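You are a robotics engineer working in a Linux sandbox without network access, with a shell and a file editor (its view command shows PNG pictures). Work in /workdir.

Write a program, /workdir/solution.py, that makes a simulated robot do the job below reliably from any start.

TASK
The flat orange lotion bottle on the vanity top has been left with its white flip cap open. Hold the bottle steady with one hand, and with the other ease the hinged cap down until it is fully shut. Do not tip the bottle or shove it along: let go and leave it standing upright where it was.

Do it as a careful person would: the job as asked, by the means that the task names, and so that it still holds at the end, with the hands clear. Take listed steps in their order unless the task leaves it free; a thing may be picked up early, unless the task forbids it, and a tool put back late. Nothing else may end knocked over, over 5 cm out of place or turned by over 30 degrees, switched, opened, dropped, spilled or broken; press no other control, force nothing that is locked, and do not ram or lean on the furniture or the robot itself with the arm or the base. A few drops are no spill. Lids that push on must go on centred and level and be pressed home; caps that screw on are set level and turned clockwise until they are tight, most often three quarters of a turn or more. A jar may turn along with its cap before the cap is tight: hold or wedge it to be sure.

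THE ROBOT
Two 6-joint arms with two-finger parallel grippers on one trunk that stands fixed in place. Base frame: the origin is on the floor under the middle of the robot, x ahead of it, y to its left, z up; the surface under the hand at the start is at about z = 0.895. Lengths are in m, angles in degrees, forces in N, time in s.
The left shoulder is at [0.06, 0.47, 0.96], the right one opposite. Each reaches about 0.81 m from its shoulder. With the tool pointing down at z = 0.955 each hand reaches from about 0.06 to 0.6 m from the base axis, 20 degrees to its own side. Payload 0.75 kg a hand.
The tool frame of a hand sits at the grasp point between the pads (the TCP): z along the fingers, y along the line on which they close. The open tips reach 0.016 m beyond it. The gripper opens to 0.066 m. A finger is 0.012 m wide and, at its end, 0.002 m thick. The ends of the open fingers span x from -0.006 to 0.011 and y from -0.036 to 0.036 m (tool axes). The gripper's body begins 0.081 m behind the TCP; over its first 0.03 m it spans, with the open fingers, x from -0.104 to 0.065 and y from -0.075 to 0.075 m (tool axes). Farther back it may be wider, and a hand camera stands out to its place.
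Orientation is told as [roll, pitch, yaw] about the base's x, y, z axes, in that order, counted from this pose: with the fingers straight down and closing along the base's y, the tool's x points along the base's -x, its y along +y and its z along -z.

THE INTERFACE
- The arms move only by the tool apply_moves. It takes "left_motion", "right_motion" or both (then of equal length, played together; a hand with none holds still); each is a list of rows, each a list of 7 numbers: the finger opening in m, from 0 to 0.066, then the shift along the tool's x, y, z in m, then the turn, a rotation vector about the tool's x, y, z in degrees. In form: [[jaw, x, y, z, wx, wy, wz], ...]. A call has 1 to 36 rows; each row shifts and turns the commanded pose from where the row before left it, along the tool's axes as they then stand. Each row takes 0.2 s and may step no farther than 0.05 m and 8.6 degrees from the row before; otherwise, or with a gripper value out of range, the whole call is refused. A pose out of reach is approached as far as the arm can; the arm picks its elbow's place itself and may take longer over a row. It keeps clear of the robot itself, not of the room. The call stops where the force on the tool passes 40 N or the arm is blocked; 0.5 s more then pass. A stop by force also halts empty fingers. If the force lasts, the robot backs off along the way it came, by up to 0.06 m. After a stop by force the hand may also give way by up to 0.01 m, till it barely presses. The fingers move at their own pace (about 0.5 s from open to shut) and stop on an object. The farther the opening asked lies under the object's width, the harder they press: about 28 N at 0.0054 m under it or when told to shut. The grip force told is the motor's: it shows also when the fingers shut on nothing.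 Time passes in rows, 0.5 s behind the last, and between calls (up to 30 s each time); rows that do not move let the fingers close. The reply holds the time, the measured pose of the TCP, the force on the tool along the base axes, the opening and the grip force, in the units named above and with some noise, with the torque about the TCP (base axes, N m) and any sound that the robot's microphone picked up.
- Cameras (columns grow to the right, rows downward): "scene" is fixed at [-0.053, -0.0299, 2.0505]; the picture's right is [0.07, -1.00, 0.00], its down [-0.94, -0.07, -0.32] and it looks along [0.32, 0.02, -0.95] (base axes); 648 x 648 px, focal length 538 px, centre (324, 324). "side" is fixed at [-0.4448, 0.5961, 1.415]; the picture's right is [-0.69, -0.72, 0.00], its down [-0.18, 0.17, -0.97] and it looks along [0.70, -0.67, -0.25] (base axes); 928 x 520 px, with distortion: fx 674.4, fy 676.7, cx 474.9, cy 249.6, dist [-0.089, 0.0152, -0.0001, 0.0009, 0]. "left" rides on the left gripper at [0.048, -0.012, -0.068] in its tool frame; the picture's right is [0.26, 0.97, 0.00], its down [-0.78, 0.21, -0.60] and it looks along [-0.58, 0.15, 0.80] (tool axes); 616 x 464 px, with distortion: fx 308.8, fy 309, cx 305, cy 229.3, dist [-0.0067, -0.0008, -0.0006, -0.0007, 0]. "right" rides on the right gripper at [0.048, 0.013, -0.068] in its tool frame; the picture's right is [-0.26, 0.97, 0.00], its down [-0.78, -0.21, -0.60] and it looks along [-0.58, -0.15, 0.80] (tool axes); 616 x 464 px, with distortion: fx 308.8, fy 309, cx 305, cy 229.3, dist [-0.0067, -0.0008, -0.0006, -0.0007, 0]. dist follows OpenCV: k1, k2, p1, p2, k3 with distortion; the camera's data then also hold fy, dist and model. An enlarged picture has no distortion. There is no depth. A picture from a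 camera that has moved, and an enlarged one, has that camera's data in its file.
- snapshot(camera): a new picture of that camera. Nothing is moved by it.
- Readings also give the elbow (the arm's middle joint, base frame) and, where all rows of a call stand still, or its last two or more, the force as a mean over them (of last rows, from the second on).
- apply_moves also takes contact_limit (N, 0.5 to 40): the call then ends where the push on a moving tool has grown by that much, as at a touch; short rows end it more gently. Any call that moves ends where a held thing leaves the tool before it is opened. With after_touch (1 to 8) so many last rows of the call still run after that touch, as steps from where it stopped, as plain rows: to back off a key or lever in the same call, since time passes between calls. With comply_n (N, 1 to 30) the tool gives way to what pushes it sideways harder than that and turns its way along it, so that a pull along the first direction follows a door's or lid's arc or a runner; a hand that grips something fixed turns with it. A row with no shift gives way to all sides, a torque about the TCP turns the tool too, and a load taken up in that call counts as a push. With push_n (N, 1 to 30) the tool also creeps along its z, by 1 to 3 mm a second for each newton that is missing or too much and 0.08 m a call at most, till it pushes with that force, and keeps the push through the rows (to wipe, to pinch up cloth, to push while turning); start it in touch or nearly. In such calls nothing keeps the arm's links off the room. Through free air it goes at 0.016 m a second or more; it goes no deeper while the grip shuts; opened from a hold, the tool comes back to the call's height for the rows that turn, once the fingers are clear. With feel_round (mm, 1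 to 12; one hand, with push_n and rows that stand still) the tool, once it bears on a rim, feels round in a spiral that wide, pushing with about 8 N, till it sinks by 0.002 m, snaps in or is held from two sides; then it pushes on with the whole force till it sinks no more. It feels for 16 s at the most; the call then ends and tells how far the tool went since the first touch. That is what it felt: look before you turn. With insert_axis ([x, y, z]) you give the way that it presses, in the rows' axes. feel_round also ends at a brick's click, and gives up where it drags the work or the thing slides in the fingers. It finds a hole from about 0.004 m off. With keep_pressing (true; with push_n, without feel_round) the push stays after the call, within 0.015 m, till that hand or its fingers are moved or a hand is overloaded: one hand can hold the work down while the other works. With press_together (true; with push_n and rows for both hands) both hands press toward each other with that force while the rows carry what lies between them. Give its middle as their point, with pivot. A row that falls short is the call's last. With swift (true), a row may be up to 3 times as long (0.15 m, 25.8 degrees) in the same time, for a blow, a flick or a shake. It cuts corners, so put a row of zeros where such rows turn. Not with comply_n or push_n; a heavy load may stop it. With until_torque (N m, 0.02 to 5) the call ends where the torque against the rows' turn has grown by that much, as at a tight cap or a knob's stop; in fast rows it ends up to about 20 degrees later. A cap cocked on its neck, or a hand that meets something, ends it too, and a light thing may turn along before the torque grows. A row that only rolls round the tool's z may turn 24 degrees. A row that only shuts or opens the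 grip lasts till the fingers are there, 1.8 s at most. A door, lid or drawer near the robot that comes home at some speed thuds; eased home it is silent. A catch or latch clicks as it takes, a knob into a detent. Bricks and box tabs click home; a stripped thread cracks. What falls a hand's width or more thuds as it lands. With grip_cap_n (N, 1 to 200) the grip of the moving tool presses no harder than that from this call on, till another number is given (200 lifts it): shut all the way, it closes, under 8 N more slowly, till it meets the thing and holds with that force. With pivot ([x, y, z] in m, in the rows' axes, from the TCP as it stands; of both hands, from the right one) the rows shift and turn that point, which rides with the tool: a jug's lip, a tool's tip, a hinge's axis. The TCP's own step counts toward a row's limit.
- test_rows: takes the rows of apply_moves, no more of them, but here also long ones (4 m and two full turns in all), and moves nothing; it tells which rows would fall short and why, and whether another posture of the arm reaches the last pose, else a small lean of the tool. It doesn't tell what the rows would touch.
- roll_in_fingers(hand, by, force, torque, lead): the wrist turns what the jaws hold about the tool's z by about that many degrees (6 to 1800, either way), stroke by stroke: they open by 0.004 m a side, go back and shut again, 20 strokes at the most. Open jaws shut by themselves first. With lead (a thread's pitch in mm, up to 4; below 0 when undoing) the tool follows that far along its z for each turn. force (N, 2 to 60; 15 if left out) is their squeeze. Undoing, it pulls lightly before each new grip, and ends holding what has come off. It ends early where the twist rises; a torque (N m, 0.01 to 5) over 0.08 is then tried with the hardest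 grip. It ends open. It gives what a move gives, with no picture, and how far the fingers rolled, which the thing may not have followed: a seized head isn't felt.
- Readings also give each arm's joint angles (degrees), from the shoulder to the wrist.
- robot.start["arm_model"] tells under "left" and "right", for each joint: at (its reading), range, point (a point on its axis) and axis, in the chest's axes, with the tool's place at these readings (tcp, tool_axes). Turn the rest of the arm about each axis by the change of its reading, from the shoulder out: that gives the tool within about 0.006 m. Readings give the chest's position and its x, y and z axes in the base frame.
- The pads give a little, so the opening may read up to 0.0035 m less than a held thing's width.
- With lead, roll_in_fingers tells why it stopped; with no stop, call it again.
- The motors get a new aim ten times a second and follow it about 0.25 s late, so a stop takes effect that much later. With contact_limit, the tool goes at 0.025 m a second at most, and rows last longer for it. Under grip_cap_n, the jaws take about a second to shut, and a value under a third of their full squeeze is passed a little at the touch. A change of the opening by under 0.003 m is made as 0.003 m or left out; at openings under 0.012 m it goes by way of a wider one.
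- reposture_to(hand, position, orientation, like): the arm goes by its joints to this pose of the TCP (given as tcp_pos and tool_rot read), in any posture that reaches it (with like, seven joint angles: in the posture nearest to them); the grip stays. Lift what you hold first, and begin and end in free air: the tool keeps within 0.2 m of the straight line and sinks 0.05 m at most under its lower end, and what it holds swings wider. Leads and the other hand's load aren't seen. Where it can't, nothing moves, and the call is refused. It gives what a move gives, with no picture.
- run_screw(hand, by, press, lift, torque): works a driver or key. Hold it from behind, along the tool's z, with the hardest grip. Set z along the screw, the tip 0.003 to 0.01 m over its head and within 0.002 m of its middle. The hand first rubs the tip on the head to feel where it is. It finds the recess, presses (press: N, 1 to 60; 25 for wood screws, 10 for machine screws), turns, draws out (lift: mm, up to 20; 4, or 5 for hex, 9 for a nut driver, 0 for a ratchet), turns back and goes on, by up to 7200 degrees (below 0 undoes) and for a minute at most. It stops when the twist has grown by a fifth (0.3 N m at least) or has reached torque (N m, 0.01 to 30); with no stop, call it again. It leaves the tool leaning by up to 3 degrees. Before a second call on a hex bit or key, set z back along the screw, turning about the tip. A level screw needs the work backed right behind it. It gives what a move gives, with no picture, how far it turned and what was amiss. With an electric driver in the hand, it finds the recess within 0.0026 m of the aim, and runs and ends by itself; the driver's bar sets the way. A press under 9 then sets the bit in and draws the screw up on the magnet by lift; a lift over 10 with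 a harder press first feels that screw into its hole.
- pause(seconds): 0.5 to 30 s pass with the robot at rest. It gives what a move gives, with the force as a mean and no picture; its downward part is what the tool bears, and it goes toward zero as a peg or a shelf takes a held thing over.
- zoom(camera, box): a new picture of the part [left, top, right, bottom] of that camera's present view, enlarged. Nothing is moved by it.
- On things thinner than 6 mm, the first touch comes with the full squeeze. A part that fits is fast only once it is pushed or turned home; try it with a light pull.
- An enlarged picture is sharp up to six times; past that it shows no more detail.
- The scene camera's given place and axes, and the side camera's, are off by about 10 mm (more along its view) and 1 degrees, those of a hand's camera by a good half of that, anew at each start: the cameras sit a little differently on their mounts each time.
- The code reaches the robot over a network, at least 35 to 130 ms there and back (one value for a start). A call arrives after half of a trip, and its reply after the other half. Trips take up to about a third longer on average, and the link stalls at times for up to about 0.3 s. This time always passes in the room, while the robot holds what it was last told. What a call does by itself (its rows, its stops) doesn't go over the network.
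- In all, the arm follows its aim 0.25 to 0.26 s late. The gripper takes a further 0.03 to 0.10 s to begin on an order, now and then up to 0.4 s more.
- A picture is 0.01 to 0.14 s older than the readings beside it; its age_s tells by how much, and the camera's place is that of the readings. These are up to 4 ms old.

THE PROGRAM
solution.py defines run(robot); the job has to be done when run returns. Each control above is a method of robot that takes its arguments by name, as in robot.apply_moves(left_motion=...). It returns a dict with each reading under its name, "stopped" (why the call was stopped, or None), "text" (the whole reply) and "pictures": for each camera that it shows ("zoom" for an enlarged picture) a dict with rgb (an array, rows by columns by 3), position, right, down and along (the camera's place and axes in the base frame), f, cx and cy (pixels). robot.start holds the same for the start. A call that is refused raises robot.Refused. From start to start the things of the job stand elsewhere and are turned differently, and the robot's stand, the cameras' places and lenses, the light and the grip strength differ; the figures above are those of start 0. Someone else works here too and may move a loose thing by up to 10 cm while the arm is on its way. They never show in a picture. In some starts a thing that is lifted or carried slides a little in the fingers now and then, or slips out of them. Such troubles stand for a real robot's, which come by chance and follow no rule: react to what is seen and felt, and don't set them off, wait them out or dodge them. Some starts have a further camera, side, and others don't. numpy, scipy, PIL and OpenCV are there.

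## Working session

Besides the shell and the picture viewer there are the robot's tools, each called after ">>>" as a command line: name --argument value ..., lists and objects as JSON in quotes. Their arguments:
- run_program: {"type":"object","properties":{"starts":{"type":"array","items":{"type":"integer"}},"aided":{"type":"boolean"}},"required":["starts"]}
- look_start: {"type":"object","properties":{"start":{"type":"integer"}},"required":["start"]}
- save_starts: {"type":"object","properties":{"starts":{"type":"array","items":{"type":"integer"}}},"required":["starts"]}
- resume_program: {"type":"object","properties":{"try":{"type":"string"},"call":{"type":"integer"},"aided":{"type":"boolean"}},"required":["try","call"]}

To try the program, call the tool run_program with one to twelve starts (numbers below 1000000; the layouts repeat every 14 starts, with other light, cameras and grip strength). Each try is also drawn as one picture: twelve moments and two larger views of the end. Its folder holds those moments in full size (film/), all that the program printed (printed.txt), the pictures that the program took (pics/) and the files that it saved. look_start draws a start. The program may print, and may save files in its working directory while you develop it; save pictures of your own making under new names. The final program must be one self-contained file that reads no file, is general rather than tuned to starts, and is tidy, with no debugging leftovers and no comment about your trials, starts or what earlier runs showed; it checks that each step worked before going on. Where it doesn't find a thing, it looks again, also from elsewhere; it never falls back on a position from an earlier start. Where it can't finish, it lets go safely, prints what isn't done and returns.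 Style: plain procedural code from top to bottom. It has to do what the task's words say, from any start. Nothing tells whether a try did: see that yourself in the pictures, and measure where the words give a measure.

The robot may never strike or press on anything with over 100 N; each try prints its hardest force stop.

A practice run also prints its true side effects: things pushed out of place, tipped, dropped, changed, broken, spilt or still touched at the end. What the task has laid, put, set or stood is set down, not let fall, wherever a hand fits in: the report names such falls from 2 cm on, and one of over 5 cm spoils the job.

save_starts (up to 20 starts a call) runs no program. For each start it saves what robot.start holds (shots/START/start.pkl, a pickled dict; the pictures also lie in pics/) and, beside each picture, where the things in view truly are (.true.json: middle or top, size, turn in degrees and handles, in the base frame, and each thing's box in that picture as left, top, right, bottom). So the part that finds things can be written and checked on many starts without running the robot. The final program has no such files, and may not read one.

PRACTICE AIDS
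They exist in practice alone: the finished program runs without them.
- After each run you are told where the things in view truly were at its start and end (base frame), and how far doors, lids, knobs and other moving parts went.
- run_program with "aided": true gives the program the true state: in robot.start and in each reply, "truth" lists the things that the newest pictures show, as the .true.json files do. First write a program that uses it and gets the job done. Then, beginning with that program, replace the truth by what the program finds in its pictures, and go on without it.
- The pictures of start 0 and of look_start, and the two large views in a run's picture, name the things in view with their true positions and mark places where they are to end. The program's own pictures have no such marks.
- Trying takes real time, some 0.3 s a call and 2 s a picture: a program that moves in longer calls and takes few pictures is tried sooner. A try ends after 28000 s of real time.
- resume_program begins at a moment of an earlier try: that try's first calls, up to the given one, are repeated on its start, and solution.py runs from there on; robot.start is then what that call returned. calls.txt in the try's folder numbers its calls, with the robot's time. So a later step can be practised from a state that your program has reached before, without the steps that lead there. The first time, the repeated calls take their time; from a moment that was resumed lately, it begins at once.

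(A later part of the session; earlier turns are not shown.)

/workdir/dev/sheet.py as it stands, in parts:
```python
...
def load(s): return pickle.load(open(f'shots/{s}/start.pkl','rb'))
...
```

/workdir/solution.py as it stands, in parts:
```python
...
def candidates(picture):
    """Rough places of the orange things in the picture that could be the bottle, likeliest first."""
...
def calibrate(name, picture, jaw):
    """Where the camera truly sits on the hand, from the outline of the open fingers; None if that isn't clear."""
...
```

```bash
cd /workdir && cat > dev/off.py <<'EOF'
import sys, pickle, json, os
sys.path.insert(0, '/workdir')
import numpy as np
import solution as S
from multiprocessing import Pool
def one(n):
    st = pickle.load(open(f'/workdir/shots/{n}/start.pkl','rb'))
    tr = json.load(open(f'/workdir/shots/{n}/pics/000_scene.true.json'))['things']
    b = [t for t in tr if t['name']=='after sun lotion']
    cap = [t for t in tr if t['name'].endswith('cap')]
    c = S.candidates(st['pictures']['scene'])
    err = [round(1000*float(np.linalg.norm(p[0][:2]-np.array(b[0]['centre'][:2])))) for p in c[:3]] if b else None
    cal = [S.calibrate(h, st['pictures'][h], st[h+'_grip_width']) is not None for h in ('left','right')]
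    return n, 'side' in st['pictures'], b and b[0]['centre'], b and b[0]['yaw'], cap and cap[0]['now'], err, cal
if __name__=='__main__':
    ns = list(range(2000,2020))+list(range(30020,30040))
    with Pool(4) as p:
        for r in p.map(one, ns): print(r)
EOF
timeout 550 python3 dev/off.py; rm -rf __pycache__
```

```text
(2000, True, [0.472, -0.013, 0.986], 10.0, 60.0, [3], [True, True])
(2001, True, [0.438, -0.044, 0.986], -39.0, 60.0, [5, 5], [True, True])
(2002, True, [0.325, 0.055, 0.986], -105.0, 60.0, [22, 23], [True, True])
(2003, True, [0.401, -0.03, 0.986], -110.0, 60.0, [16], [True, True])
(2004, True, [0.452, 0.028, 0.986], -70.0, 60.0, [22, 22], [True, True])
(2005, True, [0.45, -0.082, 0.986], -76.0, 60.0, [17, 18], [True, True])
(2006, True, [0.399, 0.012, 0.986], 168.0, 60.0, [7, 7], [True, True])
(2007, True, [0.56, 0.01, 0.986], -68.0, 60.0, [9, 9], [True, True])
(2008, True, [0.388, 0.011, 0.986], -81.0, 60.0, [15], [True, True])
(2009, True, [0.333, -0.05, 0.986], 74.0, 60.0, [13], [True, True])
(2010, True, [0.543, -0.008, 0.986], -25.0, 60.0, [9], [True, True])
(2011, True, [0.416, -0.023, 0.986], 158.0, 60.0, [16], [True, True])
(2012, True, [0.485, 0.017, 0.986], 151.0, 60.0, [16], [True, True])
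(2013, True, [0.384, -0.055, 0.986], -172.0, 60.0, [13], [True, True])
(2014, True, [0.472, -0.013, 0.986], 10.0, 60.0, [17], [True, True])
(2015, True, [0.438, -0.044, 0.986], -39.0, 60.0, [11], [True, True])
(2016, True, [0.325, 0.055, 0.986], -105.0, 60.0, [10], [True, True])
(2017, True, [0.401, -0.03, 0.986], -110.0, 60.0, [13, 13], [True, True])
(2018, True, [0.452, 0.028, 0.986], -70.0, 60.0, [21], [True, True])
(2019, True, [0.45, -0.082, 0.986], -76.0, 60.0, [15], [True, True])
(30020, True, [0.399, 0.012, 0.986], 168.0, 60.0, [10], [True, True])
(30021, True, [0.56, 0.01, 0.986], -68.0, 60.0, [17, 17], [True, True])
(30022, True, [0.388, 0.011, 0.986], -81.0, 60.0, [6], [True, True])
(30023, True, [0.333, -0.05, 0.986], 74.0, 60.0, [13], [True, True])
(30024, True, [0.543, -0.008, 0.986], -25.0, 60.0, [24], [True, True])
(30025, True, [0.416, -0.023, 0.986], 158.0, 60.0, [23], [True, True])
(30026, True, [0.485, 0.017, 0.986], 151.0, 60.0, [9], [True, False])
(30027, True, [0.384, -0.055, 0.986], -172.0, 60.0, [35], [True, True])
(30028, True, [0.472, -0.013, 0.986], 10.0, 60.0, [14], [True, True])
(30029, True, [0.438, -0.044, 0.986], -39.0, 60.0, [15], [True, True])
(30030, True, [0.325, 0.055, 0.986], -105.0, 60.0, [11], [True, True])
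(30031, True, [0.401, -0.03, 0.986], -110.0, 60.0, [3, 3], [True, True])
(30032, True, [0.452, 0.028, 0.986], -70.0, 60.0, [16, 16], [True, True])
(30033, True, [0.45, -0.082, 0.986], -76.0, 60.0, [6], [True, True])
(30034, True, [0.399, 0.012, 0.986], 168.0, 60.0, [17], [True, True])
(30035, True, [0.56, 0.01, 0.986], -68.0, 60.0, [9], [True, True])
(30036, True, [0.388, 0.011, 0.986], -81.0, 60.0, [16], [True, True])
(30037, True, [0.333, -0.05, 0.986], 74.0, 60.0, [2], [True, True])
(30038, True, [0.543, -0.008, 0.986], -25.0, 60.0, [5], [True, True])
(30039, True, [0.416, -0.023, 0.986], 158.0, 60.0, [8], [True, True])
```

>>> run_program --starts '[30026,30027,30024,30025,2002,2004]' --aided false

```text
start 30026: the program ran to its end; ended at 70 s after 67 calls; force stops 0; side effects: none; picture: runs/018_start30026/film.png
truly, at the start (base frame, m): after sun lotion middle [0.485, 0.017, 0.986], turned 151.0 degrees; after sun lotion cap middle [0.48, 0.008, 1.095], turned to 60.0 degrees (shut 0.0, open 125.0); distilled water bottle cap middle [0.51, -0.85, 1.058], turned -90.0 degrees
truly, at the end (base frame, m): after sun lotion middle [0.486, 0.016, 0.986], turned 151.0 degrees; after sun lotion cap middle [0.486, 0.017, 1.082], turned to -0.0 degrees (shut 0.0, open 125.0); jar candle middle [0.71, 0.148, 0.932], turned 0.0 degrees; top vanity drawer middle [0.643, 0.091, 0.765], slid to 0.0 (shut 0.0, open 0.39); rose hand wash pump middle [0.834, -0.079, 1.074], slid to -0.0 (shut 0.0, open 0.014); rose hand wash middle [0.84, -0.075, 0.971], turned -60.0 degrees
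truly, parts that move: after sun lotion cap turns from 0 (shut) to 125 (open) degrees: 60 at the start, -0 to 60 on the way, -0 at the end; top vanity drawer slides from 0 (shut) to 390 (open) mm: 0 at the start, 0 to 0 on the way, 0 at the end; rose hand wash pump slides from 0 (shut) to 14 (open) mm: -0 at the start, -0 to -0 on the way, -0 at the end
Done: the cap is shut and the bottle stands where it was.

start 30027: the program ran to its end; ended at 83 s after 76 calls; force stops 0; side effects: none; picture: runs/018_start30027/film.png
truly, at the start (base frame, m): after sun lotion middle [0.384, -0.055, 0.986], turned -172.0 degrees; after sun lotion cap middle [0.385, -0.066, 1.095], turned to 60.0 degrees (shut 0.0, open 125.0); hand soap pump middle [0.656, 0.35, 1.074], slid to -0.0 (shut 0.0, open 0.014); distilled water bottle cap middle [0.36, -0.85, 1.058], turned -90.0 degrees; mint mouthwash bottle cap middle [0.46, -0.835, 1.048], turned -80.0 degrees; hand soap middle [0.662, 0.355, 0.971], turned -50.0 degrees; distilled water bottle middle [0.36, -0.85, 0.979], turned -90.0 degrees; mint mouthwash bottle middle [0.46, -0.835, 0.974], turned -80.0 degrees
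truly, at the end (base frame, m): after sun lotion middle [0.385, -0.054, 0.986], turned -172.0 degrees; after sun lotion cap middle [0.385, -0.053, 1.081], turned to -0.0 degrees (shut 0.0, open 125.0); jar candle middle [0.56, 0.148, 0.932], turned 0.0 degrees; top vanity drawer middle [0.493, 0.091, 0.765], slid to 0.0 (shut 0.0, open 0.39); rose hand wash pump middle [0.684, -0.079, 1.074], slid to -0.0 (shut 0.0, open 0.014); rose hand wash middle [0.69, -0.075, 0.971], turned -60.0 degrees; hand soap pump middle [0.656, 0.35, 1.074], slid to -0.0 (shut 0.0, open 0.014); powder brush middle [0.771, 0.049, 0.984], turned -111.0 degrees; hand soap middle [0.662, 0.355, 0.971], turned -50.0 degrees
truly, parts that move: after sun lotion cap turns from 0 (shut) to 125 (open) degrees: 60 at the start, -0 to 60 on the way, -0 at the end; hand soap pump slides from 0 (shut) to 14 (open) mm: -0 at the start, -0 to -0 on the way, -0 at the end; rose hand wash pump slides from 0 (shut) to 14 (open) mm: -0 at the start, -0 to -0 on the way, -0 at the end; top vanity drawer slides from 0 (shut) to 390 (open) mm: 0 at the start, 0 to 0 on the way, 0 at the end
Done: the cap is shut and the bottle stands where it was.

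start 30024: the program ran to its end; ended at 85 s after 86 calls; force stops 0; side effects: none; picture: runs/018_start30024/film.png
truly, at the start (base frame, m): after sun lotion middle [0.543, -0.008, 0.986], turned -25.0 degrees; after sun lotion cap middle [0.548, 0.002, 1.095], turned to 60.0 degrees (shut 0.0, open 125.0); distilled water bottle cap middle [0.46, -0.8, 1.058], turned -90.0 degrees
truly, at the end (base frame, m): after sun lotion middle [0.543, -0.008, 0.986], turned -26.0 degrees; after sun lotion cap middle [0.542, -0.009, 1.082], turned to -0.0 degrees (shut 0.0, open 125.0); jar candle middle [0.66, 0.198, 0.932], turned 0.0 degrees; rose hand wash pump middle [0.784, -0.029, 1.074], slid to -0.0 (shut 0.0, open 0.014); rose hand wash middle [0.79, -0.025, 0.971], turned -60.0 degrees
truly, parts that move: after sun lotion cap turns from 0 (shut) to 125 (open) degrees: 60 at the start, -0 to 60 on the way, -0 at the end; top vanity drawer slides from 0 (shut) to 390 (open) mm: 0 at the start, 0 to 0 on the way, 0 at the end; rose hand wash pump slides from 0 (shut) to 14 (open) mm: -0 at the start, -0 to -0 on the way, -0 at the end; hand soap pump slides from 0 (shut) to 14 (open) mm: -0 at the start, -0 to -0 on the way, -0 at the end; right sink hot tap turns from 0 (shut) to 80 (open) degrees: 0 at the start, 0 to 0 on the way, 0 at the end
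Done: the cap is shut and the bottle stands where it was.

start 30025: the program ran to its end; ended at 57 s after 59 calls; force stops 0; side effects: none; picture: runs/018_start30025/film.png
truly, at the start (base frame, m): after sun lotion middle [0.416, -0.023, 0.986], turned 158.0 degrees; after sun lotion cap middle [0.412, -0.033, 1.095], turned to 60.0 degrees (shut 0.0, open 125.0); distilled water bottle cap middle [0.41, -0.85, 1.058], turned -90.0 degrees; hand soap pump middle [0.706, 0.35, 1.074], slid to -0.0 (shut 0.0, open 0.014); mint mouthwash bottle cap middle [0.51, -0.835, 1.048], turned -80.0 degrees; distilled water bottle middle [0.41, -0.85, 0.979], turned -90.0 degrees
truly, at the end (base frame, m): after sun lotion middle [0.416, -0.024, 0.986], turned 158.0 degrees; after sun lotion cap middle [0.417, -0.023, 1.082], turned to -0.0 degrees (shut 0.0, open 125.0); jar candle middle [0.61, 0.148, 0.932], turned 0.0 degrees; rose hand wash pump middle [0.734, -0.079, 1.074], slid to -0.0 (shut 0.0, open 0.014); top vanity drawer middle [0.543, 0.091, 0.765], slid to 0.0 (shut 0.0, open 0.39); rose hand wash middle [0.74, -0.075, 0.971], turned -60.0 degrees
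truly, parts that move: after sun lotion cap turns from 0 (shut) to 125 (open) degrees: 60 at the start, -0 to 60 on the way, -0 at the end; hand soap pump slides from 0 (shut) to 14 (open) mm: -0 at the start, -0 to -0 on the way, -0 at the end; top vanity drawer slides from 0 (shut) to 390 (open) mm: 0 at the start, 0 to 0 on the way, 0 at the end; rose hand wash pump slides from 0 (shut) to 14 (open) mm: -0 at the start, -0 to -0 on the way, -0 at the end
Done: the cap is shut and the bottle stands where it was.

start 2002: the program ran to its end; ended at 75 s after 68 calls; force stops 0; side effects: none; picture: runs/018_start2002/film.png
truly, at the start (base frame, m): after sun lotion middle [0.325, 0.055, 0.986], turned -105.0 degrees; after sun lotion cap middle [0.335, 0.052, 1.095], turned to 60.0 degrees (shut 0.0, open 125.0); hand soap pump middle [0.656, 0.35, 1.074], slid to -0.0 (shut 0.0, open 0.014); mint mouthwash bottle cap middle [0.46, -0.835, 1.048], turned -80.0 degrees; hand soap middle [0.662, 0.355, 0.971], turned -50.0 degrees; distilled water bottle middle [0.36, -0.85, 0.979], turned -90.0 degrees; mint mouthwash bottle middle [0.46, -0.835, 0.974], turned -80.0 degrees
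truly, at the end (base frame, m): after sun lotion middle [0.325, 0.056, 0.986], turned -105.0 degrees; after sun lotion cap middle [0.324, 0.056, 1.081], turned to -0.0 degrees (shut 0.0, open 125.0); jar candle middle [0.56, 0.148, 0.932], turned 0.0 degrees; rose hand wash pump middle [0.684, -0.079, 1.074], slid to -0.0 (shut 0.0, open 0.014); top vanity drawer middle [0.493, 0.091, 0.765], slid to 0.0 (shut 0.0, open 0.39); rose hand wash middle [0.69, -0.075, 0.971], turned -60.0 degrees; floss picks middle [0.532, 0.11, 0.747], turned -107.0 degrees; hand soap pump middle [0.656, 0.35, 1.074], slid to -0.0 (shut 0.0, open 0.014)
truly, parts that move: after sun lotion cap turns from 0 (shut) to 125 (open) degrees: 60 at the start, -0 to 60 on the way, -0 at the end; hand soap pump slides from 0 (shut) to 14 (open) mm: -0 at the start, -0 to -0 on the way, -0 at the end; rose hand wash pump slides from 0 (shut) to 14 (open) mm: -0 at the start, -0 to -0 on the way, -0 at the end; top vanity drawer slides from 0 (shut) to 390 (open) mm: 0 at the start, 0 to 0 on the way, 0 at the end
Done: the cap is shut and the bottle stands where it was.

start 2004: the program ran to its end; ended at 82 s after 79 calls; force stops 0; side effects: none; picture: runs/018_start2004/film.png
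truly, at the start (base frame, m): after sun lotion middle [0.452, 0.028, 0.986], turned -70.0 degrees; after sun lotion cap middle [0.462, 0.032, 1.095], turned to 60.0 degrees (shut 0.0, open 125.0); hand soap pump middle [0.656, 0.3, 1.074], slid to -0.0 (shut 0.0, open 0.014); hand soap middle [0.662, 0.305, 0.971], turned -50.0 degrees; distilled water bottle cap middle [0.36, -0.9, 1.058], turned -90.0 degrees
truly, at the end (base frame, m): after sun lotion middle [0.453, 0.027, 0.986], turned -70.0 degrees; after sun lotion cap middle [0.452, 0.027, 1.081], turned to -0.0 degrees (shut 0.0, open 125.0); jar candle middle [0.56, 0.098, 0.932], turned 0.0 degrees; hand soap pump middle [0.656, 0.3, 1.074], slid to -0.0 (shut 0.0, open 0.014); hand soap middle [0.662, 0.305, 0.971], turned -50.0 degrees; rose hand wash pump middle [0.684, -0.129, 1.074], slid to -0.0 (shut 0.0, open 0.014); top vanity drawer middle [0.493, 0.041, 0.765], slid to 0.0 (shut 0.0, open 0.39); rose hand wash middle [0.69, -0.125, 0.971], turned -60.0 degrees; teal toothbrush middle [0.751, 0.302, 0.992], turned -79.0 degrees; powder brush middle [0.771, -0.001, 0.984], turned -111.0 degrees; blue toothbrush middle [0.754, 0.317, 0.989], turned -100.0 degrees; toothbrush cup middle [0.775, 0.31, 0.95], turned 0.0 degrees; deodorant cap middle [0.79, -0.145, 1.065], turned -55.0 degrees; purple emery board middle [0.779, -0.089, 0.975], turned -79.0 degrees; blue emery board middle [0.778, -0.071, 0.975], turned -101.0 degrees; brush cup middle [0.786, -0.008, 0.945], turned 0.0 degrees
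truly, parts that move: after sun lotion cap turns from 0 (shut) to 125 (open) degrees: 60 at the start, -0 to 60 on the way, -0 at the end; hand soap pump slides from 0 (shut) to 14 (open) mm: -0 at the start, -0 to -0 on the way, -0 at the end; top vanity drawer slides from 0 (shut) to 390 (open) mm: 0 at the start, 0 to 0 on the way, 0 at the end; rose hand wash pump slides from 0 (shut) to 14 (open) mm: -0 at the start, -0 to -0 on the way, -0 at the end
Done: the cap is shut and the bottle stands where it was.
```

View /workdir/runs/018_start30026/film.png

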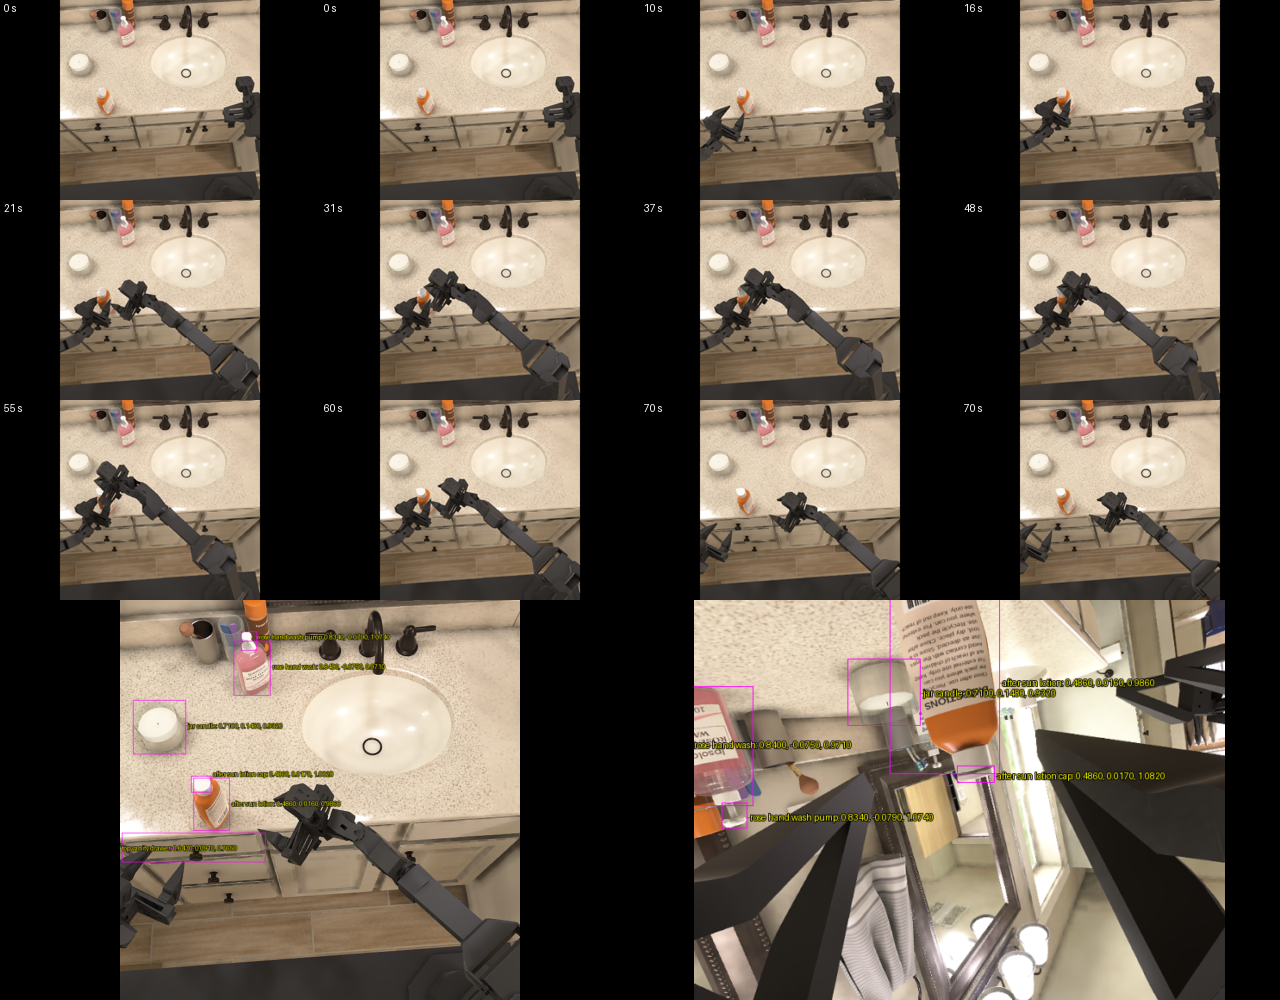

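```bash
cd /workdir && ls -la solution.py
```

```text
-rw-r--r-- 1 agent agent 44028 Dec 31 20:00 solution.py
```

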